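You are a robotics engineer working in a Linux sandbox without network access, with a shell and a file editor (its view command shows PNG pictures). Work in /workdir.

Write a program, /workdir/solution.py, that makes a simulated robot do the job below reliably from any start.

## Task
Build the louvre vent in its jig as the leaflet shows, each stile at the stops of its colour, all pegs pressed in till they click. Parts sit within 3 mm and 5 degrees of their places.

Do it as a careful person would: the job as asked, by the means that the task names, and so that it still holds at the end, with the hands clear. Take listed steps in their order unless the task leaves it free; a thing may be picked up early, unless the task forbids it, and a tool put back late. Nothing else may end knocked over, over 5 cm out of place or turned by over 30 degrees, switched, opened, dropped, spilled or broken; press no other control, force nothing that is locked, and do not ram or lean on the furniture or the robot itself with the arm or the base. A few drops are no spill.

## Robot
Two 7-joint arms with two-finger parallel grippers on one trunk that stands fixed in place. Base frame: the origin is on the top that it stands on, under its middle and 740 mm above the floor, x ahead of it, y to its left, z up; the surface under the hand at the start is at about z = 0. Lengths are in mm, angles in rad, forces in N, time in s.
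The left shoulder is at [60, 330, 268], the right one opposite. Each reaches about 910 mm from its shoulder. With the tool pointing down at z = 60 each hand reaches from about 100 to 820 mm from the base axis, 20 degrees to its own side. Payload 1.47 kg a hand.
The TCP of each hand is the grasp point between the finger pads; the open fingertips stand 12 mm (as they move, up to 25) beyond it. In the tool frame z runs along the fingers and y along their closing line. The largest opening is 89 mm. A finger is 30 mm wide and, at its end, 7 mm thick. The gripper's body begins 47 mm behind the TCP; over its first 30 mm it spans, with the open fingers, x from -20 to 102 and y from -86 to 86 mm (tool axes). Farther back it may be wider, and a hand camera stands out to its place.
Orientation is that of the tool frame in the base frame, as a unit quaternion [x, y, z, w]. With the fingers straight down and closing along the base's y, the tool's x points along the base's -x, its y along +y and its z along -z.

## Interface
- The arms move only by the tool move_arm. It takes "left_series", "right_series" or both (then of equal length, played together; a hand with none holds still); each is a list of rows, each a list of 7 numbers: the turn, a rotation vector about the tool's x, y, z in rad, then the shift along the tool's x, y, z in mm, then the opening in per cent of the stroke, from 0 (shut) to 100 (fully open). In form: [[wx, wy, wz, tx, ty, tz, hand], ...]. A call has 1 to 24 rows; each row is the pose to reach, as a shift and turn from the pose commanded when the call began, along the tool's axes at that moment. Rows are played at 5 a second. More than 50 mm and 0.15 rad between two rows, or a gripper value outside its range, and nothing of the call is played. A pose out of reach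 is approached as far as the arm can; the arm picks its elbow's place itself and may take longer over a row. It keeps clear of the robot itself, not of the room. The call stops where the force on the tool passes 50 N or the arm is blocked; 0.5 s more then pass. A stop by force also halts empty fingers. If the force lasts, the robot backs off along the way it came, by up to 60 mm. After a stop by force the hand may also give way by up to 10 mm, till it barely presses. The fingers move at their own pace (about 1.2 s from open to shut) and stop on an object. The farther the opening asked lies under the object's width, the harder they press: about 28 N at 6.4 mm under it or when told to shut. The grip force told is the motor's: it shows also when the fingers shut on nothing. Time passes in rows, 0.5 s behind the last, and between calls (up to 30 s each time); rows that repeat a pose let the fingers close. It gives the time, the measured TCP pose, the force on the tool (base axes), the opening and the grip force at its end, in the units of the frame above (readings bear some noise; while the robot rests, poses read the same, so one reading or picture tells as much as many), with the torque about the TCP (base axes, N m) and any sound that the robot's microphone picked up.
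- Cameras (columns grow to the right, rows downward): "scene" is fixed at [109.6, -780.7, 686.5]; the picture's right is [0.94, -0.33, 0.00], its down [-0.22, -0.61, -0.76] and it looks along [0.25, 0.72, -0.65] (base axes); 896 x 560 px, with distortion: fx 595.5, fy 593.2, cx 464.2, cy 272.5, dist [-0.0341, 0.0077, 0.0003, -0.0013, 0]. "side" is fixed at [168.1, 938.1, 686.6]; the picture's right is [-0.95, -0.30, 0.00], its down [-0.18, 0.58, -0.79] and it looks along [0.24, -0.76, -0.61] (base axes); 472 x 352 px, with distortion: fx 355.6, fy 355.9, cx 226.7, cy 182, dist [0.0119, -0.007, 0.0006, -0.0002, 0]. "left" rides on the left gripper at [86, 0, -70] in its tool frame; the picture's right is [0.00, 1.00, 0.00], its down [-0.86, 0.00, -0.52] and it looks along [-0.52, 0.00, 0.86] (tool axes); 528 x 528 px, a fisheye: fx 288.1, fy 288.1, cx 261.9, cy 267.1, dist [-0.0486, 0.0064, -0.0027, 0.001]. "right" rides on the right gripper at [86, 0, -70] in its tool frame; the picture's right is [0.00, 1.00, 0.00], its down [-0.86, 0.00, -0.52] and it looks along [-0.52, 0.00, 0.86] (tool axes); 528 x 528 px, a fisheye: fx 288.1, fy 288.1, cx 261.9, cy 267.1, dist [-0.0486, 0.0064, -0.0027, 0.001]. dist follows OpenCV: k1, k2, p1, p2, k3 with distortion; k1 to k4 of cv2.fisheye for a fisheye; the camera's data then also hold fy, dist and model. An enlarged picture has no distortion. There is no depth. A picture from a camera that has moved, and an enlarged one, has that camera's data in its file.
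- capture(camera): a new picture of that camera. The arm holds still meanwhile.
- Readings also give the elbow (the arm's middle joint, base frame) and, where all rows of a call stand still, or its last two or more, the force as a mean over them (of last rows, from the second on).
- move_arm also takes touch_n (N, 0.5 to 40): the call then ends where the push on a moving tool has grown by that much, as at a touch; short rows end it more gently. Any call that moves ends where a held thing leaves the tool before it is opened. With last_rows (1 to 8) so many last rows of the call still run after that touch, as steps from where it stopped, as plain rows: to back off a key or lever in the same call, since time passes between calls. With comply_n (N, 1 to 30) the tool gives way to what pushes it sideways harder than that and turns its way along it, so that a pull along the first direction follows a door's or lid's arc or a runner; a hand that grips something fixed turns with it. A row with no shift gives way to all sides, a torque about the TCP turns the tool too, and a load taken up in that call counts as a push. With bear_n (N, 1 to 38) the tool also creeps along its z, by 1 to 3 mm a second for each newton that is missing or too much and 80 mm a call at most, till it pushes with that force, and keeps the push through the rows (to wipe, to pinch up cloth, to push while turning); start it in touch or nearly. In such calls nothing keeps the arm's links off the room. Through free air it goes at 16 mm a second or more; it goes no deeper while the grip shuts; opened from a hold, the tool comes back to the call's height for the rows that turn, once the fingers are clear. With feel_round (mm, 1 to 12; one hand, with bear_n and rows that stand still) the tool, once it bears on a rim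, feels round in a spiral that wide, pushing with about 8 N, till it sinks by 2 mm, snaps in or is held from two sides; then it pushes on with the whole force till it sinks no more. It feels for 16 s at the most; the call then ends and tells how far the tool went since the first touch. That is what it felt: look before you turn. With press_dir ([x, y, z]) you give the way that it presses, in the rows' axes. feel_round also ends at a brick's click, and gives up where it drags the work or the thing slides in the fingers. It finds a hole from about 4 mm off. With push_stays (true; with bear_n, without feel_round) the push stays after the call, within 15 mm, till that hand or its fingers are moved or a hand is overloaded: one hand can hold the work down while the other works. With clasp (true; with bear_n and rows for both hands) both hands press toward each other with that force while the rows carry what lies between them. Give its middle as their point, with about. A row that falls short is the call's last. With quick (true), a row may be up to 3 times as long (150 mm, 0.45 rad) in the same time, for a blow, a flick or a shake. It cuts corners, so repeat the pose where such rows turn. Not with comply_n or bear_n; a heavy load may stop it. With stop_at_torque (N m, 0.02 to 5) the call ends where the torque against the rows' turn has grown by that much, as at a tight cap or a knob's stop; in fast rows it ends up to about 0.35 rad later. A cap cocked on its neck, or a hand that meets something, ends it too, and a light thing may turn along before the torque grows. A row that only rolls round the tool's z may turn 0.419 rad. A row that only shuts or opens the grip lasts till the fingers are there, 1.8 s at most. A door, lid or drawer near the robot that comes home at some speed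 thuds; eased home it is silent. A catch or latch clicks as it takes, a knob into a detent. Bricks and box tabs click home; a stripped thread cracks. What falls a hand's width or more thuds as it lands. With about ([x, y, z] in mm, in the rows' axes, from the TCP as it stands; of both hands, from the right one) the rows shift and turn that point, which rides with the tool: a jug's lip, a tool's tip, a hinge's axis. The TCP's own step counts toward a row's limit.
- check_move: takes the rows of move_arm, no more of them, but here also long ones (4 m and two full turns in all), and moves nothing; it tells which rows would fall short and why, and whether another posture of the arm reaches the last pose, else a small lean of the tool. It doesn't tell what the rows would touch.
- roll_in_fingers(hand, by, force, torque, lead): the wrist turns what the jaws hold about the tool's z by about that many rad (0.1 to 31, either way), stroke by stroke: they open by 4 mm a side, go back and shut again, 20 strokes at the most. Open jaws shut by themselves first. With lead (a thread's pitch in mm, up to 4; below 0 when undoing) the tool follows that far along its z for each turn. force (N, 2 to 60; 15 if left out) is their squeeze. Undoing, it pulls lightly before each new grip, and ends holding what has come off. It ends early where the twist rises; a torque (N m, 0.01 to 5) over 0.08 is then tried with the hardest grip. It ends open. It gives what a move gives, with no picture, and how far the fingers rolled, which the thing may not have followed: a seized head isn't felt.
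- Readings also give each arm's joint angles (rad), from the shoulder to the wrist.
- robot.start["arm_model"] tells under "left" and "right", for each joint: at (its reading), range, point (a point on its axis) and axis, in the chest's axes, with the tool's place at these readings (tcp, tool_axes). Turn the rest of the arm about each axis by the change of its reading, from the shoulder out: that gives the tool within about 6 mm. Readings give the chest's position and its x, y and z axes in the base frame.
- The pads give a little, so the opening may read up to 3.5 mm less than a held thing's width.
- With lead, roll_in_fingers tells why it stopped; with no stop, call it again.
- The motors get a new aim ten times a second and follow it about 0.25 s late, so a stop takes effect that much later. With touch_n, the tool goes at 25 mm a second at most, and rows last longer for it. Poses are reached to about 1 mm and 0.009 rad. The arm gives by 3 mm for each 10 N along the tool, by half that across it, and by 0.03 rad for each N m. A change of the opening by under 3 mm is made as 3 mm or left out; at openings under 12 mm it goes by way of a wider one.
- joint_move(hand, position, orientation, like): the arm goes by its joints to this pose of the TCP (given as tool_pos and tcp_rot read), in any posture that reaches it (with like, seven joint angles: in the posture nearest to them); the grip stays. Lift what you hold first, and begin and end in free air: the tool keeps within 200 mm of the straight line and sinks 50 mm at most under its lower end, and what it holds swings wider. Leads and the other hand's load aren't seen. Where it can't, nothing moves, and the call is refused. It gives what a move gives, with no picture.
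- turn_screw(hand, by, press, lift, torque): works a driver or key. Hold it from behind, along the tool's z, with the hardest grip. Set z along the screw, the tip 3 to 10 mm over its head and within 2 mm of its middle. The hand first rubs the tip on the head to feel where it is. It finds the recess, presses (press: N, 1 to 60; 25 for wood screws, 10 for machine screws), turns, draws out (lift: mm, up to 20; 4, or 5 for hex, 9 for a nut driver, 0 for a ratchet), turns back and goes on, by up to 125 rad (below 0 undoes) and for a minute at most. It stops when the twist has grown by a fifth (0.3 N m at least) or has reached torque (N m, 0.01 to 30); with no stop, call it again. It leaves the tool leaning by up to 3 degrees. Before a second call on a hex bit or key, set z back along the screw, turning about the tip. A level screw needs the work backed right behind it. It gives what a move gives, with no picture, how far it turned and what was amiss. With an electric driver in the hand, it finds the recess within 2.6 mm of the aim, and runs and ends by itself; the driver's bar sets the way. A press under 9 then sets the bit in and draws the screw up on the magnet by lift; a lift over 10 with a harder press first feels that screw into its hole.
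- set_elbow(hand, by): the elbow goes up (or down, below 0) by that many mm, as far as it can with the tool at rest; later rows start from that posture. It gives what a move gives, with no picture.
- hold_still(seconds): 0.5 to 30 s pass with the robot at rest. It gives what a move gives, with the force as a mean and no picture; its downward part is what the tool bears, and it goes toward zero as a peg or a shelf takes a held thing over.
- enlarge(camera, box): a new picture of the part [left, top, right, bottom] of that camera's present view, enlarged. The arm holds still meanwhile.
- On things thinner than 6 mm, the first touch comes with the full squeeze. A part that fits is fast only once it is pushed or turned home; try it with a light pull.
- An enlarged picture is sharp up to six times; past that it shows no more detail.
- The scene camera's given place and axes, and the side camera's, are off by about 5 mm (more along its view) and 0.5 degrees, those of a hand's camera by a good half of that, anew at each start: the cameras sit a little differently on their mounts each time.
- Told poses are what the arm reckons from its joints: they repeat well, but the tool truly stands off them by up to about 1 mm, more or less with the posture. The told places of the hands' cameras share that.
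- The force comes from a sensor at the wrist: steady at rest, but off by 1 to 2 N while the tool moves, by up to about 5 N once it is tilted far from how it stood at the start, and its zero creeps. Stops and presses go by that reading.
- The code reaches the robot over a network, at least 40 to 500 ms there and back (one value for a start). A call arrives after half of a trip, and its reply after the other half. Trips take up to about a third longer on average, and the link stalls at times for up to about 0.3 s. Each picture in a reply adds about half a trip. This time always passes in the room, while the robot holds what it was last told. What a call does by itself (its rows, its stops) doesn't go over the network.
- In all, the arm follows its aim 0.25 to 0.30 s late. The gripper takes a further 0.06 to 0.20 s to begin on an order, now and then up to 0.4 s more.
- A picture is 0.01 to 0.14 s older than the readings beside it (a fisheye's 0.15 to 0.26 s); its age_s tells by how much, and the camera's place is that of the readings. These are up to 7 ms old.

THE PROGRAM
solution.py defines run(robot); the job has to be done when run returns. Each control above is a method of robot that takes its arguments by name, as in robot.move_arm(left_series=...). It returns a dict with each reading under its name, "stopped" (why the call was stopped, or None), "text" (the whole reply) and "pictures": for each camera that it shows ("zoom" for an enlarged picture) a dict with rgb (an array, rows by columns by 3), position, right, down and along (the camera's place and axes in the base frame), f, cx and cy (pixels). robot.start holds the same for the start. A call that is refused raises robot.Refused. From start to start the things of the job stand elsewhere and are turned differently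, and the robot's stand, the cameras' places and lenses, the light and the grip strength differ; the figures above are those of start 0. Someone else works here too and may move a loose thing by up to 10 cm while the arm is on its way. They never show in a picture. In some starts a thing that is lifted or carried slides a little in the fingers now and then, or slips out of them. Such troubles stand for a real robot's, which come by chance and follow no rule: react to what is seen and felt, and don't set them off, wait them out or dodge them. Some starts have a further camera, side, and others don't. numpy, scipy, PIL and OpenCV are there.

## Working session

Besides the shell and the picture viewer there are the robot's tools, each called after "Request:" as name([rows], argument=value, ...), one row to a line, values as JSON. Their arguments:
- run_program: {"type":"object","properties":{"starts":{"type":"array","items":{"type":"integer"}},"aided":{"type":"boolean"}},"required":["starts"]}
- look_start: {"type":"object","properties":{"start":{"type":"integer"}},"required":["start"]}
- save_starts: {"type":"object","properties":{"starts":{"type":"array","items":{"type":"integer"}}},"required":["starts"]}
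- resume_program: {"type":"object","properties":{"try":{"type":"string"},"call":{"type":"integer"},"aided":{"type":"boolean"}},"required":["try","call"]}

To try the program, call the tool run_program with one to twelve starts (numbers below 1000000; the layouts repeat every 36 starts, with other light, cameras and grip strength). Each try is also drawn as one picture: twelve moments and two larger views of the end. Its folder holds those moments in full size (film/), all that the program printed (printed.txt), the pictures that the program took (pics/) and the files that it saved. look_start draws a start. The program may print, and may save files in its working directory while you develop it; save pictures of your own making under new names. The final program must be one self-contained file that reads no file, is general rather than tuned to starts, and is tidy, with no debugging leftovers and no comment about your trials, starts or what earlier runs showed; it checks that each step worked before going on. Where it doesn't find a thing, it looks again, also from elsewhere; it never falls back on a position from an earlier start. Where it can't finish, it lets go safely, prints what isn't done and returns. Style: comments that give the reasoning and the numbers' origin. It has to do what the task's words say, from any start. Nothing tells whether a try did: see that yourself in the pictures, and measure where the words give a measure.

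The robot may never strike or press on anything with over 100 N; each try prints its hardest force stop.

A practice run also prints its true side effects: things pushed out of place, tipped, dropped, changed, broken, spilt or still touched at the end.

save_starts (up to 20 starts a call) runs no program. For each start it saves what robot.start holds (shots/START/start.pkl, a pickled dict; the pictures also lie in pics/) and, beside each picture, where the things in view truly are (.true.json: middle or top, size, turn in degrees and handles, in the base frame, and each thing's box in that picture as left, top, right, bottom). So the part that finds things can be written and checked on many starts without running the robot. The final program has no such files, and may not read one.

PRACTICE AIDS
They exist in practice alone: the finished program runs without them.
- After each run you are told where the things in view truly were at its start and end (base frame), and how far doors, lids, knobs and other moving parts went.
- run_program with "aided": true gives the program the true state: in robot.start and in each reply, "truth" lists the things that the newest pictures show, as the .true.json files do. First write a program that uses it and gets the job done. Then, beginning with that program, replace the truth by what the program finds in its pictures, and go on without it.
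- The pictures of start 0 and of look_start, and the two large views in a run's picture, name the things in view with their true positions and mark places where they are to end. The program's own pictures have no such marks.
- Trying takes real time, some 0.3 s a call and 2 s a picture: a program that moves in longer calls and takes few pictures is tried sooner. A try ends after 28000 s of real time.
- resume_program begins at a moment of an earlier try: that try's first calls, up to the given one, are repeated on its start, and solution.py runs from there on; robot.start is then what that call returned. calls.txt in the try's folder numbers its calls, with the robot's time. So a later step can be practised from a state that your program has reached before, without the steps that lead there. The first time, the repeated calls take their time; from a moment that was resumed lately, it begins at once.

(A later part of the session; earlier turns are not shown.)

```bash
cd /workdir; sed -n 1,400p src/g_steps.py
```

```text
# ---------------------------------------------------------------------------------------------
# Grips: the tool's pose in a thing's frame. The fingers always close along the thing's y.
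# ---------------------------------------------------------------------------------------------

# With sink, the hand feels that much further down, for what the peg lies on.
Grip = namedtuple("Grip", "tool width opening cost sink", defaults=[0])
SLAT_ASIDE = 50.0       # a slat's end is as pale as lit wood, so it is looked at this far out, over the bench
SHALLOW = 37.5          # a slat held by its width is let go this short, or a finger would meet the next slat


def fingers_at(point, yaw, lean, width):
    """The tool that closes square to yaw, leans toward yaw, and has its fingertips' lowest edge
    level with the point. Both ways round: with the camera behind and in front."""
    ends = shift(*point) @ turn(EZ, yaw) @ shift(z=15 * abs(np.sin(lean))) @ turn(EY, lean)
    return [ends @ flip @ DOWN @ shift(z=-fingertip(width)) for flip in (np.eye(4), HALF_TURN)]


def bar_grips(shape, face, depths=(1,)):
    """Onto one face of a long part and across it: by its middle, or off it and leaning where room
    is short. depths are shares of the depth that the fingertips should have below that face."""
    top = pose(shape.middle, np.array([EX, np.cross(face, EX), face]).T)
    _, width, height = np.ptp(apply(inv(top), shape.body(1e4)), axis=0)
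    # That depth, the play round the part when the fingers open, and how far from its middle it can be held.
    depth, play, furthest = {RED_STILE: (22, 14, 60), BLUE_STILE: (22, 14, 60), RAIL: (13, 14, 45),
                             BEAD: (10.2, 14, 75), SLAT: (20, 8.5, 40)}[shape]
    if face[2] < 0.5:       # so little that the lower finger clears the bench when the part is tipped
        depth, play, furthest = (6.4, 12, 66) if shape is SLAT and face[1] else (9, 14, furthest)
    back = 12 * (width < 10)        # so that the camera looks along a slat's top edge, not at its end face
    grips = []
    for along, lean, spare, share in itertools.product(np.linspace(-furthest, furthest, 5), (0, -0.25, 0.25), (play, 5), depths):
        cost = abs(along) / 30 + abs(lean) * 8 + 3 * (spare < play) + 6 * (1 - share)
        grips += [Grip(top @ tool @ shift(-back), width, width + spare, cost)
                  for tool in fingers_at((along, 0, height / 2 - share * depth), 0, lean, width)]
    return grips


def standing_grips(peg):
    """From above, by the top of a peg that stands in a hole."""
    level = peg.shape.length - 11
    return [Grip(tool, peg.shape.width, peg.shape.width + 10, abs(lean) * 8)
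            for yaw, lean in itertools.product(np.arange(6) * np.pi / 6, (0, -0.25, 0.25))
            for tool in fingers_at((0, 0, level), yaw, lean, peg.shape.width)]


def free_length(grip, gap):
    """How deep a held peg can go into its hole before a finger lands beside it."""
    return apply(grip, finger_corners(gap))[:, 2].min()


def lying_grips(peg):
    """Across a lying peg and leaning toward its top, so that a leaning hand can stand it up.
    The fingertips' edge crosses its axis 10 mm from its top; the rest is free to go in."""
    point, axis = apply(peg.place, (peg.shape.length - 10) * EZ), peg.place[:3, 2]
    yaw, level, width = np.arctan2(axis[1], axis[0]), peg.shape.lowest(peg.place) + 1.5, peg.shape.width
    grips = []
    for lean, spare in itertools.product((0.97, 0.85, 0.72, 0.6), (10, 5)):
        # The fingertips' lowest corner is at level, and the crossing that far up along their edge.
        up = min((point[2] - level) / np.sin(lean), 30)
        middle = flat(*point[:2], level, yaw) @ shift((up - 15) * np.cos(lean))
        tool = inv(peg.place) @ fingers_at(middle[:3, 3], yaw, lean, width)[0]
        short = max(0, PEG_DEPTH[peg.shape] - 9 - free_length(tool, width))     # of the hole's tight part
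        grips.append(Grip(tool, width, width + spare, abs(0.85 - lean) * 4 + (spare < 10) + short))
    return grips


def fitting_grips(thing):
    """The grips with which a part can go into its seat."""
    if isinstance(thing.shape, Peg):
        return standing_grips(thing) if thing.standing else lying_grips(thing)
    for face in thing.faces[:1]:
        if thing.shape is SLAT:     # held by its edge, its end toward the camera has to stay in the picture
            return [grip._replace(cost=grip.cost + 4 * (face[2] and abs(apply(grip.tool, CAMERA_AT)[0]) > 80))
                    for grip in bar_grips(SLAT, face) if face[1] or inv(grip.tool)[0, 3] < 35]
        if face[2] > 0:
            return bar_grips(thing.shape, face)
    return []


def rescue_grips(thing):
    """Grips that only move a lying peg. It may touch a wall; then the very edges of the pads
    have to do: across its thick end, across its shaft alone, or on its two ends. Under
    something tall the hand leans, or it rolls round the peg until one finger is at the bench."""
    peg, level = thing.shape, thing.shape.lowest(thing.place) + 1.2
    bearing, heights = np.arctan2(*thing.place[1::-1, 2]), np.linspace(0, peg.length, 40)
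    holds = [(peg.length - 7 + along, 0, 0, peg.width, abs(along) / 8) for along in (0, -12, 12)]
    holds += [(along, 0, 0, 2 * peg.profile[1, 1], 2) for along in (16, 8, 0, -5)]
    holds += [(peg.length / 2, aside, np.pi / 2, peg.length, 4 + abs(aside) / 8) for aside in (0, -9, 9, -13, 13)]
    slants = [(0, 0), (-0.3, 0), (0.3, 0), (-0.55, 0), (0.55, 0), (0, -0.3), (0, 0.3)]
    grips = []
    for (along, aside, across, width, cost), (lean, roll), (askew, spare, extra) in itertools.product(
            holds, slants, ((0, 10, 0), (0, 5, 1), (0.45, 11, 3), (-0.45, 11, 3))):
        if across and (askew or roll or lean and peg is BUTTON_PEG):
            continue        # pads that come askew turn a peg by its sides, but squeeze it out by its ends
        point = flat(*apply(thing.place, along * EZ), bearing + across + askew) @ shift(aside) @ turn(EX, roll)
        tools = [point @ tool for tool in fingers_at((0, 0, 0), 0, lean, width)]
        drop = (apply(tools[0], finger_corners(width + spare * bool(roll)))[:, 2].min() - level) / np.cos(roll)
        tools = [inv(thing.place) @ pose(-drop * point[:3, 2]) @ tool for tool in tools]
        sides = np.outer(np.interp(heights, *peg.profile.T), unit(np.cross(EZ, tools[0][:3, 2])))
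        x, y, z = apply(inv(tools[0]), np.vstack([np.outer(heights, EZ) + a * sides for a in (-1, 1)])).T
        between = y[(np.abs(x) < 14) & (z < fingertip(width) - 1)]      # of its outline, as the hand comes to it
        if (len(between) > 7 and width - 1.5 < np.ptp(between) < width + spare - 2
                and distances(apply(inv(tools[0]), peg.skin), hand_boxes(width + spare)).min() > 1):
            grips += [Grip(tool, width, width + spare, cost + extra + 4 * abs(lean) + 8 * abs(roll), 2) for tool in tools]
    return grips


def bearing_grips(thing, way):
    """The shut fingertips on top of a thing, to draw it this way. They bear with their lowest edge,
    since a slanting face would push it off. On a button they rather take the shaft: its head may tumble."""
    shape, axis = thing.shape, thing.place[:3, :3] @ thing.shape.axis
    spots, turns, rolls = [(along, thing.top - thing.middle[2], k) for k, along in enumerate((0, -35, 35))], (0,), (0,)
    if isinstance(shape, Peg):
        spots = [(along, np.interp(shape.length / 2 + along, *shape.profile.T), cost) for along, cost in ((0, 0), (10, 3))]
        turns = (0, np.pi / 2)
        if abs(unit(way) @ axis) < 0.5:     # only to roll a peg may they bear on its flank
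            rolls = (0, -0.3, 0.3, -0.55, 0.55)
    grips = []
    for (along, top, cost), across, roll, lean, flip in itertools.product(
            spots, turns, rolls, (0, -0.25, 0.25, -0.5, 0.5), (np.eye(4), HALF_TURN)):
        edge = flat(*thing.middle + along * axis, np.arctan2(axis[1], axis[0])) @ turn(EX, roll) @ shift(z=top) @ turn(EY, lean)
        tool = edge @ shift(-np.copysign(7 if across else 15, lean)) @ turn(EZ, across) @ flip @ DOWN @ shift(z=-fingertip(0))
        if (apply(tool, finger_corners(0))[:, 2].min() > shape.lowest(thing.place) + 2.5
                and distances(apply(inv(tool) @ thing.place, shape.skin), hand_boxes(1)).min() > -1):
            grips.append(Grip(inv(thing.place) @ tool, 0, 0, cost + 6 * abs(lean) + 8 * abs(roll)))
    return grips


def plainest(grips):
    return [grip for grip in grips if grip.cost == min(other.cost for other in grips)]


def face_of(tool):
    """The face of a long part that a grip comes onto."""
    k = 1 + np.abs(tool[1:3, 2]).argmax()
    return -np.eye(3)[k] * np.sign(tool[k, 2])


def pressing_grips(peg):
    """The shut fingertips on a peg's top."""
    return [Grip(tool @ shift(z=15 * abs(np.tan(lean))), 0, 0, abs(lean) * 16)
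            for yaw, lean in itertools.product(np.arange(6) * np.pi / 6, (0, -0.2, 0.2))
            for tool in fingers_at((0, 0, peg.shape.length), yaw, lean, 0)]


def squared(measured, planned):
    """The grip once the pads have shut: they centre a thing and turn it parallel to themselves."""
    closing = planned[:3, 1]
    position = measured[:3, 3] + closing * (closing @ (planned[:3, 3] - measured[:3, 3]))
    return pose(position) @ turn(np.cross(measured[:3, 1], closing)) @ pose(rotation=measured[:3, :3])


def turns_of(shape, seat):
    """All the poses in which a part fills its seat."""
    count = 12 if isinstance(shape, Peg) else 2 if shape.symmetric else 1
    poses = [seat @ turn(EZ, 2 * np.pi * k / count) for k in range(count)]
    return poses + [place @ turn(EY, np.pi) for place in poses if shape is SLAT]


def tipped(shape, place, face):
    """The pose in which to let go of a thing that is held by this face, so that it comes to rest at place.

    If that face has to end at the side, the thing is stood on its far lower edge, just past its
    balance, and topples.
    """
    face = place[:3, :3] @ face
    if isinstance(shape, Peg) or face[2] > 0.5:
        return place
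    corners = apply(place, shape.body(1e4))
    pivot = corners[np.argmin(corners @ (face + EZ))]
    lever = apply(place, shape.middle) - pivot
    angle = min(np.arctan2(lever @ face, lever[2]) - 0.15, 0.8)
    return pose(pivot) @ turn(np.cross(face, EZ), angle) @ pose(-pivot) @ place


class Job(Bench):
    def __init__(self, robot):
        super().__init__(robot)
        self.lost = []              # things that went missing, each with the poses it may be in
        self.seat = np.eye(4)       # where the part of the present step is to go
        self.choice = None          # the arm and the grip that were last planned,
        self.failed = Counter()     # and how often each such choice has failed in the present step
        self.dead_ends = []         # places from which no hand could bring the present part to its seat

    # ----- Taking

    def awkward(self, arm, tool, gap, thing):
        strain = arm.strain(tool)
        room = self.room(tool, gap, thing) if strain < np.inf else 0
        return strain + max(0, 5 - room) if room > 0.5 else np.inf

    def seat_for(self, arm, thing, grip, width, seats):
        """Of the seats, the one that this arm serves best with this grip; None if there is none.
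        Where they are not mere turns of one seat, they come in the order of their merit."""
        costs = [self.awkward(arm, seat @ grip, width + 6, thing) + k / (100 if apart(seat, seats[0]) < 1 else 8)
                 for k, seat in enumerate(seats)]
        for k in np.argsort(costs)[:3]:
            tool = seats[k] @ grip
            hover = shift(z=15) @ tool @ shift(SLAT_ASIDE * (thing.shape is SLAT), 0, -70)
            if costs[k] < np.inf and arm.reaches([hover, shift(z=-6) @ tool]):
                return seats[k]
        return None

    def plan(self, thing, grips, seats):
        """An arm, a grip with which it can take the thing, and one of the seats that it can
        then bring it to. None if there are none."""
        for arm in self.arms:
            if arm.wound:       # or it would seem to reach less than it can
                self.freshen(arm)
        options = []
        for arm, (k, grip) in itertools.product(self.arms, enumerate(grips)):
            failures = 3 * self.failed[arm, k] + sum(n for (other, _), n in self.failed.items() if other is arm)
            cost = grip.cost + failures + (arm is not self.active)
            bound = cost + arm.strain(thing.place @ grip.tool) + min(arm.strain(seat @ grip.tool) for seat in seats)
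            options.append((bound, len(options), cost, arm, k))
        # Room is slow to reckon, so it is added only for options that could still be the best.
        checked = []
        for bound, order, cost, arm, k in sorted(options) + [(np.inf, 0, 0, None, 0)]:
            while checked and min(checked)[0] <= bound:
                checked.sort()
                self.choice = best_arm, best = checked.pop(0)[2:]
                self.use(best_arm)
                tool = thing.place @ grips[best].tool
                if best_arm.reaches([tool @ shift(z=-70), tool]):
                    seat = self.seat_for(best_arm, thing, grips[best].tool, grips[best].width, seats)
                    if seat is not None:
                        return best_arm, grips[best], seat
            if bound == np.inf:
                return None
            cost += self.awkward(arm, thing.place @ grips[k].tool, grips[k].opening, thing)
            if cost < np.inf:
                cost += min(self.awkward(arm, seat @ grips[k].tool, grips[k].width + 6, thing) for seat in seats)
            if cost < np.inf:
                checked.append((cost, order, arm, k))

    def lose(self, thing, *hints):
        """Forget where a thing is. It will be looked for before the next part is taken."""
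        rises = (-14, -4) if isinstance(thing.shape, Peg) else range(0, 41, 8) if thing.shape is SLAT else (0, 8)
        self.things.remove(thing)
        self.lost.append((thing, [*hints, *(self.seat @ shift(z=rise) for rise in rises)]))

    def find_lost(self):
        while self.lost:
            self.find_again(*self.lost.pop())

    def approach(self, thing, arm, grip):
        """Go to 70 mm before a thing, and measure it from there."""
        note("take", to_six(grip.tool), grip[1:])
        self.travel(arm, thing.place @ grip.tool @ shift(z=-70), grip.opening)
        if not self.confirm(arm, thing, 1.5 if thing.shape is BUTTON_PEG else 4.0, widely=True):
            self.lose(thing)
            raise Gone(f"the {thing.shape.name} is not where it was seen")

    def grasp(self, thing, arm, grip):
        """Feel the way down round a thing, look again and grip."""
        self.approach(thing, arm, grip)
        name, tool = thing.shape.name, thing.place @ grip.tool
        arm.move(tool @ shift(z=-45), *[tool @ shift(z=grip.sink)] * 2, touch_n=4 if grip.sink else 6)
        if apart(arm.tool, tool) > 2.5 + grip.sink / 2 or not self.confirm(arm, thing, 1.0, least=0.3):
            arm.move(tool @ shift(z=-70))
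            self.lose(thing, thing.place)
            raise Trouble(f"the {name} did not come between the fingers")
        arm.set_gap(0)
        if not grip.width - 4.5 < arm.gap < grip.width + 2:
            arm.set_gap(grip.opening)
            arm.move(tool @ shift(z=-70))
            self.lose(thing, thing.place)
            raise Trouble(f"the {name} was not gripped")
        arm.load, arm.width, arm.taken_from, thing.views = thing, arm.gap, thing.place, []
        arm.grip = squared(inv(thing.place) @ arm.tool, grip.tool)

    def take(self, thing, arm, grip):
        self.grasp(thing, arm, grip)
        in_slot = thing.shape is SLAT and grip.width < 10
        arm.move(pose((50 * thing.place[:3, 2]) if in_slot else 35 * EZ) @ arm.aimed, stride=12)

    def fetch(self, shape, seat):
        """Take a loose part. Returns the arm, and the seat turned as suits that arm."""
        self.seat = seat
        self.find_lost()
        for height in (300, 220):
            if not self.all(shape, False):
                self.survey([shape], (0, 0), height, 16)
        loose = sorted(self.all(shape, False), key=lambda thing: (not thing.views, apart(thing.place, seat)))
        if not loose:
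            raise Stuck(f"no {shape.name} was found")
        for thing in loose:
            if shape is SLAT and thing.place[2, 2] < 0:     # it is the same upside down
                thing.place = thing.place @ turn(EY, np.pi)
            for moved in (False, True):
                shallow = shape is SLAT and not any(face[2] for face in thing.faces[:1])
                choice = self.plan(thing, fitting_grips(thing), turns_of(shape, seat @ shift(z=SHALLOW * shallow)))
                if choice:
                    self.take(thing, *choice[:2])
                    return choice[0], choice[2]
                self.dead_ends.append(thing.middle)
                if moved or not self.move_clear(thing):
                    break
        for thing in loose:
            self.drag_clear(thing)
        raise Trouble(f"no hand can bring the {shape.name} to its place")

    # ----- Laying things aside

    def free_places(self, thing, taken, face):
        """Places on the bare bench where the thing can lie, and from which it can go to its seat,
        the best first. A peg stays as it lay; a long part turns by a quarter at most."""
        shape, rest = thing.shape, np.eye(4)
        if isinstance(shape, Peg):
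            propped = abs(taken[2, 2]) > 0.25       # more than a button peg slants on the bare bench
            rest = turn(np.cross(taken[:3, 2], taken[:3, 2] * (1, 1, 0)) * propped) @ pose(rotation=taken[:3, :3])
        elif shape is SLAT or face[2] < 0:
            rest = turn(EX, np.pi / 2 * (face[1] or 1))
        rest = shift(*-apply(rest, shape.middle)[:2], -shape.lowest(rest)) @ rest
        grips = plainest(fitting_grips(Thing(shape, rest)) or bar_grips(shape, upward(rest)))
        holds = grips if isinstance(shape, Peg) else plainest(bar_grips(shape, face))       # to lay it down with
        others = [one for other in self.things if other is not thing for one in other.solids()]
        others += [(pose(end), np.zeros(3)) for end in self.dead_ends]
        spots = np.array([flat(x, y, 0, yaw) @ rest for x, y, yaw in itertools.product(
            range(-200, 121, 40), range(-440, 441, 20), np.arange(8) * np.pi / 4)])
        outlines = np.array([apply(spot, shape.body(20)) for spot in spots])
        clear = np.minimum(distances(outlines.reshape(-1, 3), others).reshape(len(spots), -1).min(1), 45)
        seats, options, places = turns_of(shape, self.seat), [], []
        seating = [(min(10, *(self.awkward(arm, seat @ grip.tool, grip.width + 6, thing) for seat in seats)), arm, grip)
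                   for arm, grip in itertools.product(self.arms, grips)]
        for place, margin in zip(spots[clear > 8], clear[clear > 8]):
            costs = [cost + arm.strain(place @ grip.tool) for cost, arm, grip in seating]
            cost = min(costs) + apart(place, thing.place) / 100 - margin / 10
            options.append((cost, len(options), place, seating[np.argmin(costs)][2]))
        for cost, _, place, grip in sorted(options):
            if (cost < np.inf and sum((place[1, 3] > 0) == (other[1, 3] > 0) for other in places) < 12      # some for each arm
                    and sum(apart(place, other) < 30 for other in places) < 5
                    and any(self.awkward(arm, tipped(shape, place, face) @ hold.tool, hold.width + 7, thing) < 8
                            for arm, hold in itertools.product(self.arms, holds))
                    and self.room(place @ grip.tool, grip.opening, thing) > 8):
                places.append(place)
        return places

    def let_go(self, arm):
        thing = arm.load
        thing.place = arm.tool @ inv(arm.grip)
        arm.load = None
        arm.set_gap(arm.width + 7)
        arm.move(arm.aimed @ shift(z=-25), stride=12)

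    def lay_down(self, arm, place, hover=35):
        """Set the load down by touch, so that it comes to rest at place."""
        thing, release = arm.load, tipped(arm.load.shape, place, face_of(arm.grip))
        self.travel(arm, shift(z=hover) @ release @ arm.grip)
        arm.move(shift(z=-2) @ release @ arm.grip, stride=5, touch_n=5)
        self.let_go(arm)
        thing.place = place
        if release is not place:
            self.lose(thing)        # where it toppled to has to be seen

    def move_clear(self, thing):
        """Lay a thing somewhere better, if no hand can grip it as its seat needs. False if that fails too."""
        shape = thing.shape
        if isinstance(shape, Peg):
            holds = [] if thing.standing else [(EZ, rescue_grips(thing))]
        else:
            holds = [(face, bar_grips(shape, face, (1, 0.65, 0.4))) for face in thing.faces]
        for face, grips in holds:
            places = self.free_places(thing, thing.place, face)
            releases = [tipped(shape, place, face) for place in places]
            choice = places and self.plan(thing, grips, releases)
            if choice:
                arm, grip, release = choice
                self.take(thing, arm, grip)
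                self.lay_down(arm, next(place for place, other in zip(places, releases) if other is release))
                if thing not in self.things:
                    raise Gone(f"the {shape.name} had to be turned over")
                return True
        return False

    def ways_out(self, thing):
        """Straight ways over the bench that make room for a hand round a thing, the best first.
        A peg only follows along its axis; across it, it soon rolls out from under the fingertips."""
        axis, body = thing.place[:3, :3] @ thing.shape.axis, apply(thing.place, thing.shape.body(8.0))
        across = unit(np.cross(axis, EZ))
        reach = np.abs((body - thing.middle) @ across).max() + 4
        fingers = [(thing.middle + a * axis + b * across) * (1, 1, 0) + 3 * EZ for a in (-15, 0, 15) for b in (-reach, reach)]
        wrist = thing.middle + np.outer(range(150, 301, 25), EZ)
        light = [other for other in self.things if not other.fixed or other.shape is RACK]
        solids, fast = self.solids(thing), self.solids(*light)

        def free(way, boxes):
            sunk = [(distances(body + part * way, boxes) < -1.5).sum() for part in np.linspace(0, 1, 12)]
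            return max(sunk) <= sunk[0] + 1

        ways = []
        for sixteenths, far in itertools.product(range(16), (18, 28, 45, 70, 100, 140, 180)):
            if isinstance(thing.shape, Peg) and sixteenths % 8 != 4 and (sixteenths % 8 or far > 18):
                continue
            heading = apply(turn(EZ, sixteenths * np.pi / 8), across)
            way = far * heading
            if any(np.linalg.norm(thing.middle + way - end) < 10 for end in self.dead_ends):
                continue
            if free(way, fast) and free(way - 14 * heading, solids):        # it may nudge light things
                room = min(distances(fingers + way, solids).min(), distances(wrist + way, solids).min() - 45,
```

```bash
cd /workdir; sed -n 400,801p src/g_steps.py
```

```text
                room = min(distances(fingers + way, solids).min(), distances(wrist + way, solids).min() - 45,
                           self.back - 60 - (thing.middle + way)[0], 15)
                ways.append((far / 20 - room, len(ways), way))
        return [way for _, _, way in sorted(ways)]

    def drag_clear(self, thing):
        """Where no grip fits round a thing, the shut fingertips bear on it and draw it into the open."""
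        for way in self.ways_out(thing)[:6] if abs(thing.place[2, :3] @ thing.shape.axis) < 0.6 else ():
            choice = self.plan(thing, bearing_grips(thing, way), [pose(way) @ thing.place])
            if choice:
                arm, grip, _ = choice
                self.approach(thing, arm, grip)
                tool = thing.place @ grip.tool
                if not arm.move(tool @ shift(z=-20), shift(z=-6) @ tool, stride=8, touch_n=3):
                    arm.move(arm.aimed, pose(way) @ arm.aimed, stride=np.linalg.norm(way) / 20, bear_n=4)
                    thing.place = pose(way) @ thing.place
                note("drag", way, to_six(inv(tool) @ arm.tool), arm.force)
                arm.move(arm.aimed @ shift(z=-50), stride=12)
                self.lose(thing)
                raise Gone(f"the {thing.shape.name} had to be drawn into the open")

    def unload(self):
        """Get the hands empty after a trouble."""
        for arm in self.both:
            thing = arm.load
            if thing and arm.gap < arm.width - 3:
                thing.place, arm.load = arm.tool @ inv(arm.grip), None
                self.lose(thing, arm.taken_from)
                arm.move(arm.aimed @ shift(z=-40), stride=12)
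            elif thing and isinstance(thing.shape, Peg) and arm.taken_from[2, 2] > 0.9:
                self.lay_down(arm, arm.taken_from)      # back into its hole: on the bench it would roll
            elif thing:
                arm.move(shift(z=50) @ arm.aimed)
                places = self.free_places(thing, arm.taken_from, face_of(arm.grip))
                releases = [tipped(thing.shape, place, face_of(arm.grip)) for place in places]
                release = self.seat_for(arm, thing, arm.grip, arm.width, releases)
                if release is None:
                    raise Stuck(f"there is no room to lay the {thing.shape.name} down")
                self.lay_down(arm, next(place for place, other in zip(places, releases) if other is release), 60)

    # ----- Putting

    def vent(self):
        """The jig and all that is built into it so far, as one shape."""
        vent = Shape("vent")
        for thing in self.things:
            if thing.fixed and thing.shape not in (POST, LEAFLET, RACK):
                vent.add(apply(thing.place, thing.shape.points), thing.shape.tangents @ thing.place[:3, :3].T)
                vent.boxes += thing.solids()
        return vent

    def sight(self, view, others):
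        """Where the vent appears in this view. The arm's own errors change with its posture."""
        seen, share = fit([view], self.vent(), np.eye(4), [0.003, 0.003, 0.004, 1.2, 1.2, 1.2], 2.5, others)
        note("sight", share, to_six(seen))
        return seen

    def hold_over(self, arm, hover, holder=None, doubt=False):
        """Hold the load at hover, and see how it sits in the fingers and where the vent is."""
        thing = arm.load
        self.travel(arm, hover @ arm.grip @ shift(SLAT_ASIDE * (thing.shape is SLAT)))
        thing.place = arm.tool @ inv(arm.grip)
        # A peg is seen enlarged, together with the wood round its hole.
        view = arm.look(apply(thing.place, lattice(box(-14, 14, -14, 14, -10, thing.shape.length + 6), 1e4)) if holder else None)
        # Between the pads a thing can slide, and swivel about their closing line.
        spread = in_axes_of(inv(arm.grip), (0.01, 0.06, 0.003), (3, 0.7, 2))
        slips = [shift(x, 0, z) for x, z in ((0, 0), (5, 0), (-5, 0), (0, 4), (0, -4), (0, 8), (10, 0), (-10, 0))]
        slips += [turn(EY, angle) for angle in (0.1, -0.1, 0.2, -0.2)]
        guesses = [arm.tool @ slip @ inv(arm.grip) for slip in slips]
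        edge_on = thing.shape is SLAT and arm.width < 20
        if edge_on:     # only a slide lengthwise would show, and that faintly; its weight does not pull it that way
            spread = np.array([0.01, 0, 0.003, 3 if doubt else 0.1, 0.4, 0.3])
            guesses = [thing.place @ shift(x) for x in ((0, 4, -4, 8, -8) if doubt else (0,))]
        place, share = best_fit([view], thing.shape, guesses, spread, 3.0, enough=0.7)
        note("held", share, to_six(inv(thing.place) @ place))
        if share < (0.3 if edge_on else 0.4 if isinstance(thing.shape, Peg) else 0.5):
            show(view, [thing], "held")
            raise Trouble(f"the {thing.shape.name} is not in the fingers as it was")
        thing.place, arm.grip = place, inv(place) @ arm.tool
        seen = self.sight(view, thing.solids(0.5))
        if holder:
            guesses = [seen @ holder.place @ shift(y=y) for y in ((0, 3, -3, 6, -6) if holder.shape is BEAD else (0,))]
            place, share = best_fit([view], holder.shape, guesses, [0.001, 0.001, 0.005, 1, 1, 0.2], 1.5,
                                    thing.solids(0.5) + self.solids(holder, thing, seen=seen), enough=0.62)
            note("holder", share, to_six(inv(seen @ holder.place) @ place))
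            seen = place @ inv(holder.place)
        show(view, [thing, Thing(self.vent(), seen)], "held")
        return seen

    def inspect(self, arm, thing, seat):
        """Measure a part that was let go, against the vent. Returns how far it is off its seat.
        Slats are as pale as the wood round them, so fewer of their edges show."""
        # The camera is moved off the plane of a slat, to see one of its faces.
        self.travel(arm, shift(z=45 * (thing.shape is SLAT)) @ arm.aimed @ shift(z=-35), FULL_GAP)
        view, shape = arm.look(), thing.shape
        seen = self.sight(view, thing.solids(0.5))
        place, share = fit([view], shape, seen @ seat, [0.02, 0.02, 0.02, 2, 2, 2], 3.0, self.solids(thing, seen=seen))
        show(view, [Thing(shape, place), Thing(self.vent(), seen)], "inspect")
        thing.place = inv(seen) @ place
        off = np.linalg.norm(apply(thing.place, shape.body(1e4)) - apply(seat, shape.body(1e4)), axis=1).max()
        note("inspect", shape.name, share, to_six(inv(seat) @ thing.place), off)
        return off if share > (0.33 if shape is SLAT else 0.55) else np.inf

    def lay_in(self, shape, seat, hover, *way):
        """Bring a long part into its seat. hover is the pose in which it is looked at, and way are
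        its poses as it goes in, all in the seat's frame."""
        arm, goal = self.fetch(shape, seat)
        thing, spin = arm.load, inv(seat) @ goal
        for _ in range(3):
            into = self.hold_over(arm, seat @ hover @ spin) @ seat
            held = spin @ arm.grip
            arm.move(into @ hover @ held, into @ way[0] @ held)
            arm.move(*[into @ step @ held for step in way], stride=4, touch_n=14)
            note("in", to_six(inv(into) @ arm.tool @ inv(held)), arm.force)
            if (inv(into) @ arm.tool @ inv(held))[2, 3] < 6.5:      # past all chamfers, it drops the rest of the way
                break
            arm.move(into @ shift(z=hover[2, 3]) @ held, stride=8)
        else:
            raise Trouble(f"the {shape.name} does not go into its seat")
        self.let_go(arm)
        if self.inspect(arm, thing, goal) > 3.2:
            self.lose(thing)
            raise Gone(f"the {shape.name} is not fully in its seat")
        thing.fixed = True

    def put_stile(self, shape, side):
        """The stops' chamfers lead it in."""
        self.lay_in(shape, flat(STILE_X * side, 0, PLATE, -np.pi / 2), shift(z=22), shift(z=14), shift(z=-2.5))

    def put_slat(self, k):
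        """A slat has 1 mm of play each way, no more than the arm's own errors.

        So it goes in tipped: one end into its groove's mouth, along to that groove's floor, then
        the other end. A groove's lower wall reaches 9 mm further out than its upper one, and there
        the slat is let down onto that wall. It then slides under the upper wall's sharp lip by its
        own weight. If it were pushed down, friction at one end could wedge it like a drawer.
        """
        stiles = self.all(RED_STILE) + self.all(BLUE_STILE)
        ends = [apply(stile.place, (k * GROOVE_PITCH + GROOVE_MOUTH, 0, 40)) for stile in stiles]
        mouth = pose((ends[0] + ends[1]) / 2) @ turn(EZ, np.arctan2(*(ends[1] - ends[0])[1::-1]))
        seat = mouth @ turn(EX, np.pi / 4) @ shift(z=22 - GROOVE_LENGTH)
        arm, goal = self.fetch(SLAT, seat)
        slat, spin = arm.load, pose(rotation=(inv(seat) @ goal)[:3, :3])

        def follow(steps, **how):
            """Steps are along the slat, off the groove's middle, out of the seat, and a tip."""
            return arm.move(*[into @ shift(x, y, z) @ turn(EY, tip) @ held for x, y, z, tip in steps], **how)

        entry = [(-1.5, 2.3, 50.5, 0.05), (1.5, 2.3, 50.5, 0.05), (1.5, 2.3, 46.5, 0), (0.3, 2.3, 46.5, 0)]
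        for tries in range(3):
            if arm.width < 20:      # half way to the next mouths, with its lowest edge at the stiles' tops
                self.feel_depth(arm, mouth @ shift(y=GROOVE_PITCH / 2) @ turn(EX, np.pi / 4) @ shift(0, 3.7, 21.7) @ spin)
            into = self.hold_over(arm, seat @ shift(-1.5, 2.3, 68) @ spin, doubt=tries > 0) @ seat
            held = spin @ arm.grip
            follow([(-1.5, 2.3, 68, 0), (-1.5, 2.3, 61, 0.05)])
            # In the mouths it hangs free. An end that stands on a stile pushes back with 3 N and more.
            hanging = arm.force
            entered = follow(np.repeat(entry, 2, axis=0), stride=4, touch_n=14) and np.linalg.norm(arm.force - hanging) < 2.7
            note("in", to_six(inv(into) @ arm.tool @ inv(held)), arm.force, entered)
            if entered and (arm.width < 20 or follow([(0, -2, 46.5, 0)] * 3 + [(0, -2, 41, 0), (0, -0.5, SHALLOW, 0)],
                                                     stride=4, touch_n=20)):
                break
            follow([(0, 2.3, 68, 0)], stride=8)
        else:
            raise Trouble("the slat does not go into its grooves")
        if arm.width < 20:
            # Opened by twice 2.3 mm, the lower pad lines up with the lower wall, and bears the slat.
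            arm.load = None
            arm.set_gap(12.6)
            arm.move(into @ shift(0.3, 2.3, 18) @ held, stride=4, touch_n=6)
            arm.move(into @ shift(0.3, 1, 46) @ held, opening=15, stride=12)
        else:
            self.let_go(arm)
        slat.place = seat
        arm = self.push_home(slat)
        if self.inspect(arm, slat, seat) > 8:       # what was felt may have been something else
            self.lose(slat)
            self.find_lost()
            slat = next((slat for slat in self.all(SLAT, False) if apart(slat.place, seat) < 9
                         and abs(slat.place[:3, 1] @ seat[:3, 1]) > 0.98), None)
            if slat is None:
                raise Gone("the slat is not in its grooves")
        slat.place, slat.fixed, slat.views = seat, True, []     # the grooves place it better than a picture does

    def feel_depth(self, arm, place):
        """A slat slides in the fingers, and the camera cannot tell how deep. So it is stood on both
        stiles, which also levels it. It slants by 45 degrees there."""
        tool = place @ arm.grip
        self.travel(arm, shift(z=16) @ tool)
        touched = not arm.move(shift(z=-12) @ tool, stride=2.5, touch_n=10)
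        rise = arm.tool[2, 3] - tool[2, 3]
        note("depth", rise * 2 ** 0.5, touched, arm.force)
        arm.move(shift(z=rise + 12) @ tool, stride=6)
        if not touched:
            raise Trouble("the slat is not in the fingers as it was")
        arm.grip = shift(z=rise * 2 ** 0.5) @ arm.grip

    def push_home(self, slat):
        """Feel for a slat's upper edge with the shut fingertips, and push it home if it hangs.
        Returns the arm that did so."""
        grips = [Grip(tool, 0, 0, 0) for tool in fingers_at((0, 0, 22), 0, 0, 0)]
        choice = self.plan(slat, grips, [slat.place])
        if choice:
            arm, home = choice[0], slat.place @ choice[1].tool
            self.travel(arm, home @ shift(z=-55))       # beyond it, even if it has not slid down at all
            arm.set_gap(0)
            touched = not arm.move(home @ shift(z=5), stride=5, touch_n=3)
            note("touch", to_six(inv(home) @ arm.tool), arm.force)
            if touched and (inv(home) @ arm.tool)[2, 3] < -3:
                arm.move(home @ shift(z=5), stride=3, touch_n=10)
                note("push", to_six(inv(home) @ arm.tool), arm.force)
            short = -(inv(home) @ arm.tool)[2, 3]
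            arm.move(home @ shift(z=-35), stride=12)
        if not choice or not touched or short > 3:
            self.lose(slat)
            raise Gone("the slat is not fully in its grooves")
        return arm

    def put_rail(self, side):
        """Tipped, so that one shoulder drops between the stiles and then guides the other."""
        out = 1.5 * side
        way = [shift(x, y * out, z) @ turn(EY, tip) for x, y, z, tip in (
            (-4, 1, 40, 0.08), (-4, 1, 32, 0.08), (-4, 1, 21, 0.08), (2, 1, 21, 0.08), (2, 1, 16, 0.02),
            (1, 0.5, 10, 0), (0, 0, 4, 0), (0, 0, -2.5, 0))]
        self.lay_in(RAIL, shift(0, RAIL_Y * side, PLATE), *way)

    def put_bead(self, stile):
        self.lay_in(BEAD, stile.place @ shift(z=40), shift(z=10), shift(z=5), shift(z=-1.5))

    def put_peg(self, shape, holder, mouth):
        """Push a peg through its holder and into the tight part of the stile's hole. Let go
        any higher, it would rattle there and might jump out."""
        arm, turned = self.fetch(shape, holder.place @ mouth @ shift(z=-10))
        peg, clicks = arm.load, arm.clicks
        mouth = inv(holder.place) @ turned @ shift(z=10)
        pinned = any(abs(apply(inv(holder.place), other.middle)[1]) < 10 for other in self.all(shape, True))

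        def sunk():
            return -(inv(hole) @ arm.tool @ inv(arm.grip))[2, 3]

        def dab(spot):
            arm.move(spot @ shift(z=-min(free + 1, PEG_DEPTH[shape] - 6)) @ arm.grip, stride=3, touch_n=6)
            note("in", free, to_six(inv(hole) @ arm.tool @ inv(arm.grip)), arm.force)

        for _ in range(3):
            hole = self.hold_over(arm, holder.place @ mouth @ shift(z=8), holder) @ holder.place @ mouth
            free = free_length(arm.grip, arm.gap)
            enough = min(PEG_THROUGH[shape] + 2, free - 1.5)
            arm.move(hole @ shift(z=3) @ arm.grip)
            dab(hole)
            # Its tip may stand on the holder, and then again on the stile. Rubbed over them, it
            # would swivel in the fingers, so it is lifted between tries. These lie a tip's bevel
            # apart, first along the line of sight, where the camera errs most.
            sightline = np.arctan2(*apply(arm.grip, CAMERA_AT)[1::-1])
            ring = [turn(EZ, sightline + k * np.pi / 3) @ shift(1.8) for k in (0, 3, 1, 4, 2, 5)]
            upper, lower = ring + [turn(EZ, sightline) @ shift(far) for far in (3.6, -3.6)], ring
            if holder.shape is BEAD and pinned:     # it can only swing about its other peg
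                lower = [pose(far * mouth[1, :3]) for far in (1.8, -1.8, 3.6, -3.6, 5.4, -5.4)] + ring
            elif holder.shape is BEAD:              # it lies loose, and may be further off
                lower = ring + [turn(EZ, k * np.pi / 6) @ shift(3.4) for k in range(12)]
            for level, tries in ((5, upper), (enough, lower)):
                centre = hole
                for offset in [*tries, np.eye(4)]:      # the last brings a bead back to where it lay
                    if level - 10 < sunk() < level:
                        arm.move(shift(z=2.5) @ arm.tool)
                        hole = centre @ pose(offset[:3, 3])
                        arm.move(hole @ shift(z=-sunk()) @ arm.grip)
                        dab(hole)
            if sunk() >= enough:
                break
            arm.move(shift(z=8 + sunk()) @ arm.tool, stride=8)
        else:
            raise Trouble(f"the {shape.name} does not go into its hole")
        depth = sunk()
        arm.move(arm.tool)      # takes the push off
        self.let_go(arm)
        peg.place = holder.place @ mouth @ shift(z=-depth)
        peg.fixed, peg.clicked = True, arm.clicks > clicks
        show(self.look_at(arm, peg), [peg], "freed")

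    def ease_in(self, peg):
        """Take a peg whose tip stands beside the lower hole, and feel round for that hole."""
        choice = self.plan(peg, standing_grips(peg), [peg.place])
        if choice is None:
            raise Trouble(f"no hand can grip the {peg.shape.name}")
        arm, grip, _ = choice
        self.grasp(peg, arm, grip)
        start, clicks = arm.tool, arm.clicks
        arm.move(*[arm.aimed] * 3, bear_n=12, feel_round=3)
        note("eased", to_six(inv(start) @ arm.tool), arm.force, arm.clicks - clicks)
        self.let_go(arm)
        peg.clicked = arm.clicks > clicks

    def press_peg(self, shape, holder, mouth):
        """Press a peg with the shut fingertips until it clicks."""
        seat = holder.place @ mouth @ shift(z=-PEG_DEPTH[shape])
        self.seat = holder.place @ mouth @ shift(z=-10)
        if not any(apart(peg.place, seat) < 30 for peg in self.all(shape, True)):
            self.put_peg(shape, holder, mouth)
        peg = min(self.all(shape, True), key=lambda peg: apart(peg.place, seat))
        if self.failed:
            self.ease_in(peg)
        if peg.clicked:
            return
        choice = self.plan(peg, pressing_grips(peg), [seat])
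        if choice is None:
            raise Trouble(f"no hand can press the {shape.name}")
        arm, grip, _ = choice
        home = shift(z=seat[2, 3] - peg.place[2, 3]) @ peg.place @ grip.tool
        clicks = arm.clicks
        self.travel(arm, shift(z=26) @ home, 0)
        arm.move(shift(z=-3) @ home, stride=5, touch_n=3)
        note("touch", to_six(inv(home) @ arm.tool), arm.force)
        for force in (22, 30, 38):      # in steps: the more is missing, the harder the peg comes home
            if arm.stopped or force > 22:
                arm.move(*[arm.aimed] * 10, bear_n=force, comply_n=1)
                note("press", to_six(inv(home) @ arm.tool), arm.force, arm.clicks - clicks)
            proud = arm.tool[2, 3] - home[2, 3]
            if arm.clicks > clicks or not -2 < proud < 16:
                break
        arm.move(shift(z=28) @ home)
        peg.place, peg.clicked = shift(z=max(proud, 0) + seat[2, 3] - peg.place[2, 3]) @ peg.place, arm.clicks > clicks
        if proud < -2 and not peg.clicked:
            self.lose(peg)
            raise Gone(f"the {shape.name} is not in its hole")
        if not peg.clicked:
            raise Trouble(f"the {shape.name} did not click")

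    # ----- The job

    def attempt(self, name, step):
        """Try a step until it works. What has failed is shunned in the next try."""
        self.failed.clear()
        self.dead_ends.clear()
        fresh = True
        for _ in range(10):
            try:
                self.unload()
                for arm in self.arms:
                    if arm.wound or not fresh:
                        self.freshen(arm)
                fresh = True
                return step()
            except Gone as trouble:
                print(f"{name}: {trouble}")
            except (Trouble, self.both[0].robot.Refused) as trouble:
                print(f"{name}: {trouble}")
                self.failed[self.choice or (None, 0)] += 1
                fresh = self.failed.total() % 2
        raise Stuck("it failed ten times")

    def calibrate_arms(self):
        able = [arm for arm in self.both[::-1] if self.calibrate(arm)]
        if not able:
            raise Trouble("no hand gets round the jig to measure it")
        self.arms = able

    def find_parts(self):
        """All of the kit, before any of it is touched: each part is also in the way of the others."""
        self.survey([RED_STILE, BLUE_STILE, RAIL], (0, -300), 380, 6)
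        self.survey([SLAT, BLOCK, BEAD], (-40, 330), 360, 6)
        slats = self.all(SLAT)
        if slats:
            middle = np.mean([slat.middle[:2] for slat in slats], 0)
            self.things = [thing for thing in self.things if thing.shape is not RACK]
            self.things.append(Thing(RACK, flat(*middle, 0, yaw_of(slats[0].place)), True))
        self.search_block()
        self.survey([BUTTON_PEG], self.all(BLOCK)[0].middle if self.all(BLOCK) else (0, 300), 300, 5)

    def steps(self):
        """The leaflet's steps in their order, each with its name."""
        yield "find the jig", self.find_jig
        yield "calibrate the cameras", self.calibrate_arms
        yield "find the leaflet", self.find_leaflet
        yield "find the parts", self.find_parts
        yield "red stile", lambda: self.put_stile(RED_STILE, -1)
        yield "blue stile", lambda: self.put_stile(BLUE_STILE, 1)
        for k in range(-2, 3):
            yield f"slat {k + 3}", functools.partial(self.put_slat, k)
        for side in (-1, 1):
            yield "rail", functools.partial(self.put_rail, side)
        for step, rail, x in itertools.product((self.put_peg, self.press_peg), self.all(RAIL), (-STILE_X, STILE_X)):
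            yield "corner peg", functools.partial(step, CORNER_PEG, rail, shift(x, 0, 40))
        for stile in self.all(RED_STILE) + self.all(BLUE_STILE):
            yield "cover bead", functools.partial(self.put_bead, stile)
        # A button peg holds by its last millimetres only, so each is pressed before the next is fetched.
        for bead, x, step in itertools.product(self.all(BEAD), (-BUTTON_Y, BUTTON_Y), (self.put_peg, self.press_peg)):
            yield "button peg", functools.partial(step, BUTTON_PEG, bead, shift(x, 0, 12))

    def finish(self):
        """Leave nothing in the fingers, and take the hands out of the way."""
        failures = (Trouble, Stuck, self.both[0].robot.Refused)
        with contextlib.suppress(*failures):
            self.unload()
        for arm in self.both:
            with contextlib.suppress(*failures):
                if arm.load:        # no free place was found for it: it is set down where it is
                    arm.move(shift(z=-arm.tool[2, 3]) @ arm.aimed, stride=5, touch_n=4)
                    self.let_go(arm)
            arm.load = None
            with contextlib.suppress(*failures):
                self.park(arm)
```

```bash
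cd /workdir; grep -n "PEG_DEPTH\|PEG_THROUGH\|^CORNER_PEG\|^BUTTON_PEG\|^BEAD\|BUTTON_Y\|CAMERA_AT" src/b0_shape.py; sed -n '/^class Peg/,/^def /p' src/b0_shape.py | head -80; cat dev/wrap.py | head -150
```

```text
160:BUTTON_Y = 54.0                 # the button pegs' holes, along a stile
202:        stile.hole(BUTTON_Y * a, 0, 40, 3.55)
241:        bead.hole(BUTTON_Y * a, 0, 12, 3.8)
308:CORNER_PEG = Peg("corner peg", [(0, 3.5), (4, 5), (53, 5), (54, 4.2)], [0, 3], "pale")
309:BUTTON_PEG = Peg("button peg", [(0, 2.25), (4.3, 3.3), (26, 3.3), (26, 8), (35.6, 8), (38.4, 5.1)],
312:PEG_THROUGH = {CORNER_PEG: 20.0, BUTTON_PEG: 12.0}     # how deep a peg is in when it meets the stile,
313:PEG_DEPTH = {CORNER_PEG: 36.0, BUTTON_PEG: 26.0}       # and once it has clicked; the last 11 mm are tight
315:CAMERA_AT = np.array([86.0, 0, -70])        # a hand camera in the tool's frame
class Peg(Shape):
    """A round thing along z, from (z, radius) pairs. Its outline depends on where the eye is."""

    axis = EZ

    def __init__(self, name, profile, rims, colour):
        super().__init__(name, symmetric=True)
        self.profile = np.array(profile, float)
        self.length, self.width = self.profile[-1, 0], 2 * self.profile[:, 1].max()
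        self.rims, self.colour = rims, colour
        for (z0, r0), (z1, r1) in zip(profile, profile[1:]):
            if z1 > z0:
                radius = 0.85 * max(r0, r1)     # a square post that the round one nearly covers
                self.solid(-radius, radius, -radius, radius, z0, z1)
                heights = np.arange(z0 + 2, z1 - 1, 3.0)
                if len(heights) > 2:
                    self.patches.append((colour, np.outer(heights, EZ)))

    def lowest(self, place):
        return place[2, 3] + (self.profile @ (place[2, 2], -np.hypot(*place[2, :2]))).min()

    def edges(self, eye):
        outline = Shape(self.name)
        bearing, distance = np.arctan2(eye[1], eye[0]), max(np.hypot(eye[0], eye[1]), 1e-6)
        for (z0, r0), (z1, r1) in zip(self.profile, self.profile[1:]):
            if z1 > z0:
                # Sight lines graze a cone where its radius, carried on to the eye's level, is
                # the eye's distance from the axis times the cosine of the angle round it.
                cosine = (r0 + (r1 - r0) * (eye[2] - z0) / (z1 - z0)) / distance
                for side in (-1, 1) if abs(cosine) < 1 else ():
                    angle = bearing + side * np.arccos(cosine)
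                    out = np.array([np.cos(angle), np.sin(angle), 0])
                    outline.line(r0 * out + z0 * EZ, r1 * out + z1 * EZ, 1.0)
        for z, radius in self.profile[self.rims]:
            outline.ring(0, 0, z, radius, round(5 * radius))
        rays = outline.points[:, None] + unit(eye - outline.points)[:, None] * np.arange(0.5, 50)[:, None]
        radii = np.interp(rays[..., 2], *self.profile.T, left=0, right=0)
        shown = ~(np.hypot(rays[..., 0], rays[..., 1]) < radii - 0.2).any(1)
        return outline.points[shown], outline.tangents[shown]


# The jig's frame is the frame of the whole job: its origin is on the bench under the middle of
# the plate, x points from the red stops to the blue ones, z up.
PLATE = 12.0                    # the plate's thickness
FRAME_TOP = PLATE + 40          # the top of stiles and rails in the jig
STILE_X, RAIL_Y = 91.0, 117.0   # middles of the stiles and the rails; the corner holes are there
BUTTON_Y = 54.0                 # the button pegs' holes, along a stile
GROOVE_PITCH, GROOVE_MOUTH = 36.0, 19.0     # a groove's mouth lies that far beyond its pitch mark
GROOVE_WIDTH, GROOVE_LENGTH = 8.9, 49.5     # the grooves slant by 45 degrees
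BLOCK_TOP, BLOCK_FLOOR = 20.0, 8.0          # the peg block's top and the floor of its holes
LEAFLET_FOOT = 190.0                        # how far the leaflet's foot plate reaches back
BLOCK_HOLES = (-51.0, -17.0, 17.0, 51.0)    # along it; wide ones at y = 18, narrow ones at -18


def make_jig():

# ======== development wrapper ========
import pickle, base64, time, traceback, zlib
np.set_printoptions(precision=2, suppress=True, linewidth=220)
DEV = dict(n=0, shown=0)
def fmt(a):
    if isinstance(a, (float, np.floating)): return f"{a:.2f}"
    if isinstance(a, np.ndarray) and a.shape == (6,): return f"<{np.degrees(a[:3]).round(1)} {a[3:].round(1)}>"
    return str(a).replace("\n", " / ")
NOTES = open("notes.txt", "w"); TRUTH = open("truth.txt", "w")
import builtins
def note(*args): builtins.print(f"[{DEV['n']}]", *map(fmt, args), file=NOTES, flush=True)
def print(*args, file=None, **kw):
    if file: return builtins.print(*args, file=file, **kw)
    note("!!", *args); builtins.print(f"[{DEV['n']}]", *args)
def show(view, things, tag):
    s = 2 if view.rgb.shape[0] < 600 else 1
    im = cv2.resize(view.rgb.astype(np.uint8), None, fx=s, fy=s, interpolation=cv2.INTER_CUBIC)
    for k, t in enumerate(things):
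        _, px, *_ = drawn_edges(view, t.shape, t.place, things[0].solids(0.5) if k else ())
        for u in px: cv2.circle(im, tuple(np.round(((u + 0.5) * s - 0.5) * 16).astype(int)), 14, (0, 255, 0) if k == 0 else (0, 200, 255), -1, cv2.LINE_AA, 4)
    DEV['shown'] += 1
    if DEV.get('truth') and tag != 'found':
        o = DEV['job'].active.origin; m = apply(o, things[0].middle)
        c = [t for t in DEV['truth'] if things[0].shape.name.split()[-1] in t['name'] and 'centre' in t]
        if c:
            t = min(c, key=lambda t: np.linalg.norm(t['centre'] - m)); np.linalg.norm(t['centre'] - m) < 25 and note("      true-est", tag, ((t['centre'] - m) @ o[:3, :3]).round(1))
    cv2.imwrite(f"o{DEV['n']:04d}_{tag}{DEV['shown'] if tag == 'found' else ''}.jpg", im[..., ::-1])
class Logged:
    def __init__(self, robot):
        self.r, self.start, self.Refused = robot, robot.start, robot.Refused
        self.log = open("log.txt", "w")
    def __getattr__(self, name):
        def call(**kw):
            DEV['n'] += 1
            t = time.time()
            try: r = getattr(self.r, name)(**kw)
            except self.Refused as e:
                print(DEV['n'], name, "REFUSED", e, file=self.log, flush=True); note("REFUSED", name, e); raise
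            side = next((k[:-7] for k in kw if k.endswith("_series")), kw.get("hand"))
            out = [DEV['n'], name, side, {k: (len(v) if k.endswith("_series") else v) for k, v in kw.items()}, f"{time.time() - t:.1f}s"]
            if side and side + "_tool_pos" in r:
                out += [r['clock']] + [np.array(r[f"{side}_{k}"]) for k in ("tool_pos", "force", "finger_gap", "joint angles")] + [r['stopped']]
                extra = {k: v for k, v in r.items() if k not in self.start and k != 'truth' and 'joints allow' not in k}
                if extra: out.append(extra)
            elif name == "check_move": out.append(r['text'][:200])
            if r.get('truth'): DEV['truth'] = r['truth']; print(DEV['n'], [(t['name'], list(t['centre'])) for t in r['truth'] if 'centre' in t], file=TRUTH, flush=True)
            print(*out, file=self.log, flush=True)
            return r
        return call
SHAPES = {s.name: s for s in globals().copy().values() if isinstance(s, Shape)}
def dump(job, k):
    st = dict(k=k, n=DEV['n'], active=job.active and job.active.side, things=[(t.shape.name, {a: b for a, b in vars(t).items() if a not in ('shape', 'views')}) for t in job.things],
              arms=[{a: b for a, b in vars(arm).items() if a not in ('robot', 'first_view', 'load')} for arm in job.both], back=job.back, working=[a.side for a in job.arms],
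              first=[{a: b for a, b in job.both[0].robot.start['pictures'][s].items() if a != 'rgb'} for s in ('right', 'left')],
              start={a: b for a, b in job.both[0].robot.start.items() if a not in ('pictures', 'text', 'truth')})
    if job.lost: st['lost'] = [(t.shape.name, t.place, h) for t, h in job.lost]
    DEV['k'] = k
    pickle.dump(st, open(f"{'lost' if job.lost else 'state'}{k:02d}_{DEV['n']}.pkl", "wb"))
_fetch = Job.fetch
def fetch(self, shape, seat):
    if self.lost: dump(self, DEV['k'])
    return _fetch(self, shape, seat)
Job.fetch = fetch
_sweep = Arm.sweep
def sweep(self, *poses, opening=None):
    if self.load and DEV.get('drop') is not None:
        path = self.between([self.aimed, *poses], 40, 0.12); k = max(1, int(DEV.pop('drop') * (len(path) - 2)))
        if k > 8: _sweep(self, *path[:k - 8])
        part = path[max(0, k - 8):k + 2]; rows = self.rows(part)
        for row in rows[self.side + '_series'][-3:]: row[6] = (self.width + 12) / FULL_GAP * 100
        self.read(self.robot.move_arm(**rows)); self.aim, self.trust = self.told, 0
        note("DROPPED", self.load.shape.name, to_six(self.tool @ inv(self.grip)))
        self.move(self.aimed, opening=0)
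    return _sweep(self, *poses, opening=opening)
Arm.sweep = sweep
def run(robot):
    robot = Logged(robot); first = 0; real = robot.start
    if STATE:
        st = pickle.loads(zlib.decompress(base64.b64decode(STATE)))
        robot.start = dict(st['start'], text='', pictures={s: dict(p, rgb=np.zeros((528, 528, 3), np.uint8) + 60) for s, p in zip(('right', 'left'), st['first'])})
    job = DEV['job'] = Job(robot)
    if STATE:
        first, DEV['n'] = st['k'], st['n']
        job.back, job.arms = st['back'], [a for a in job.both if a.side in st['working']]
        for arm, d in zip(job.both, st['arms']):
            vars(arm).update(d)
            if arm.side == st['active']: job.active = arm
        for name, d in st['things']:
            t = Thing(SHAPES[name], None); vars(t).update(d); job.things.append(t)
        if 'lost' in st:
            job.lost = [(Thing(SHAPES[name], place), hints) for name, place, hints in st['lost']]
            for arm in job.both:
                arm.read(real); arm.aim, arm.trust, arm.opening = arm.told, 0, arm.gap
    t0 = time.time()
    try:
        for k, (name, step) in enumerate(job.steps()):
            if k < first or any(s in name for s in SKIP): continue
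            dump(job, k)
            if k >= LAST: break
            note("=====", k, name, f"{time.time() - t0:.0f}s")
            rng = np.random.default_rng([k, SEED, int(abs(robot.start['left_tool_pos'][0]) * 10)])
            DEV['drop'] = rng.uniform(0.05, 0.95) if rng.random() < DROP and any(s in name for s in DROPS) else None
            (job.attempt(name, step) if hasattr(job, 'attempt') else step())
        else:
            dump(job, k + 1); note("===== ALL DONE")
    except Exception:
        print(traceback.format_exc()[-500:])
    if hasattr(job, 'finish') and LAST > 50: job.finish()
    print("end", k, name, f"{time.time() - t0:.0f}s", f"cpu {time.process_time():.0f}s")
```

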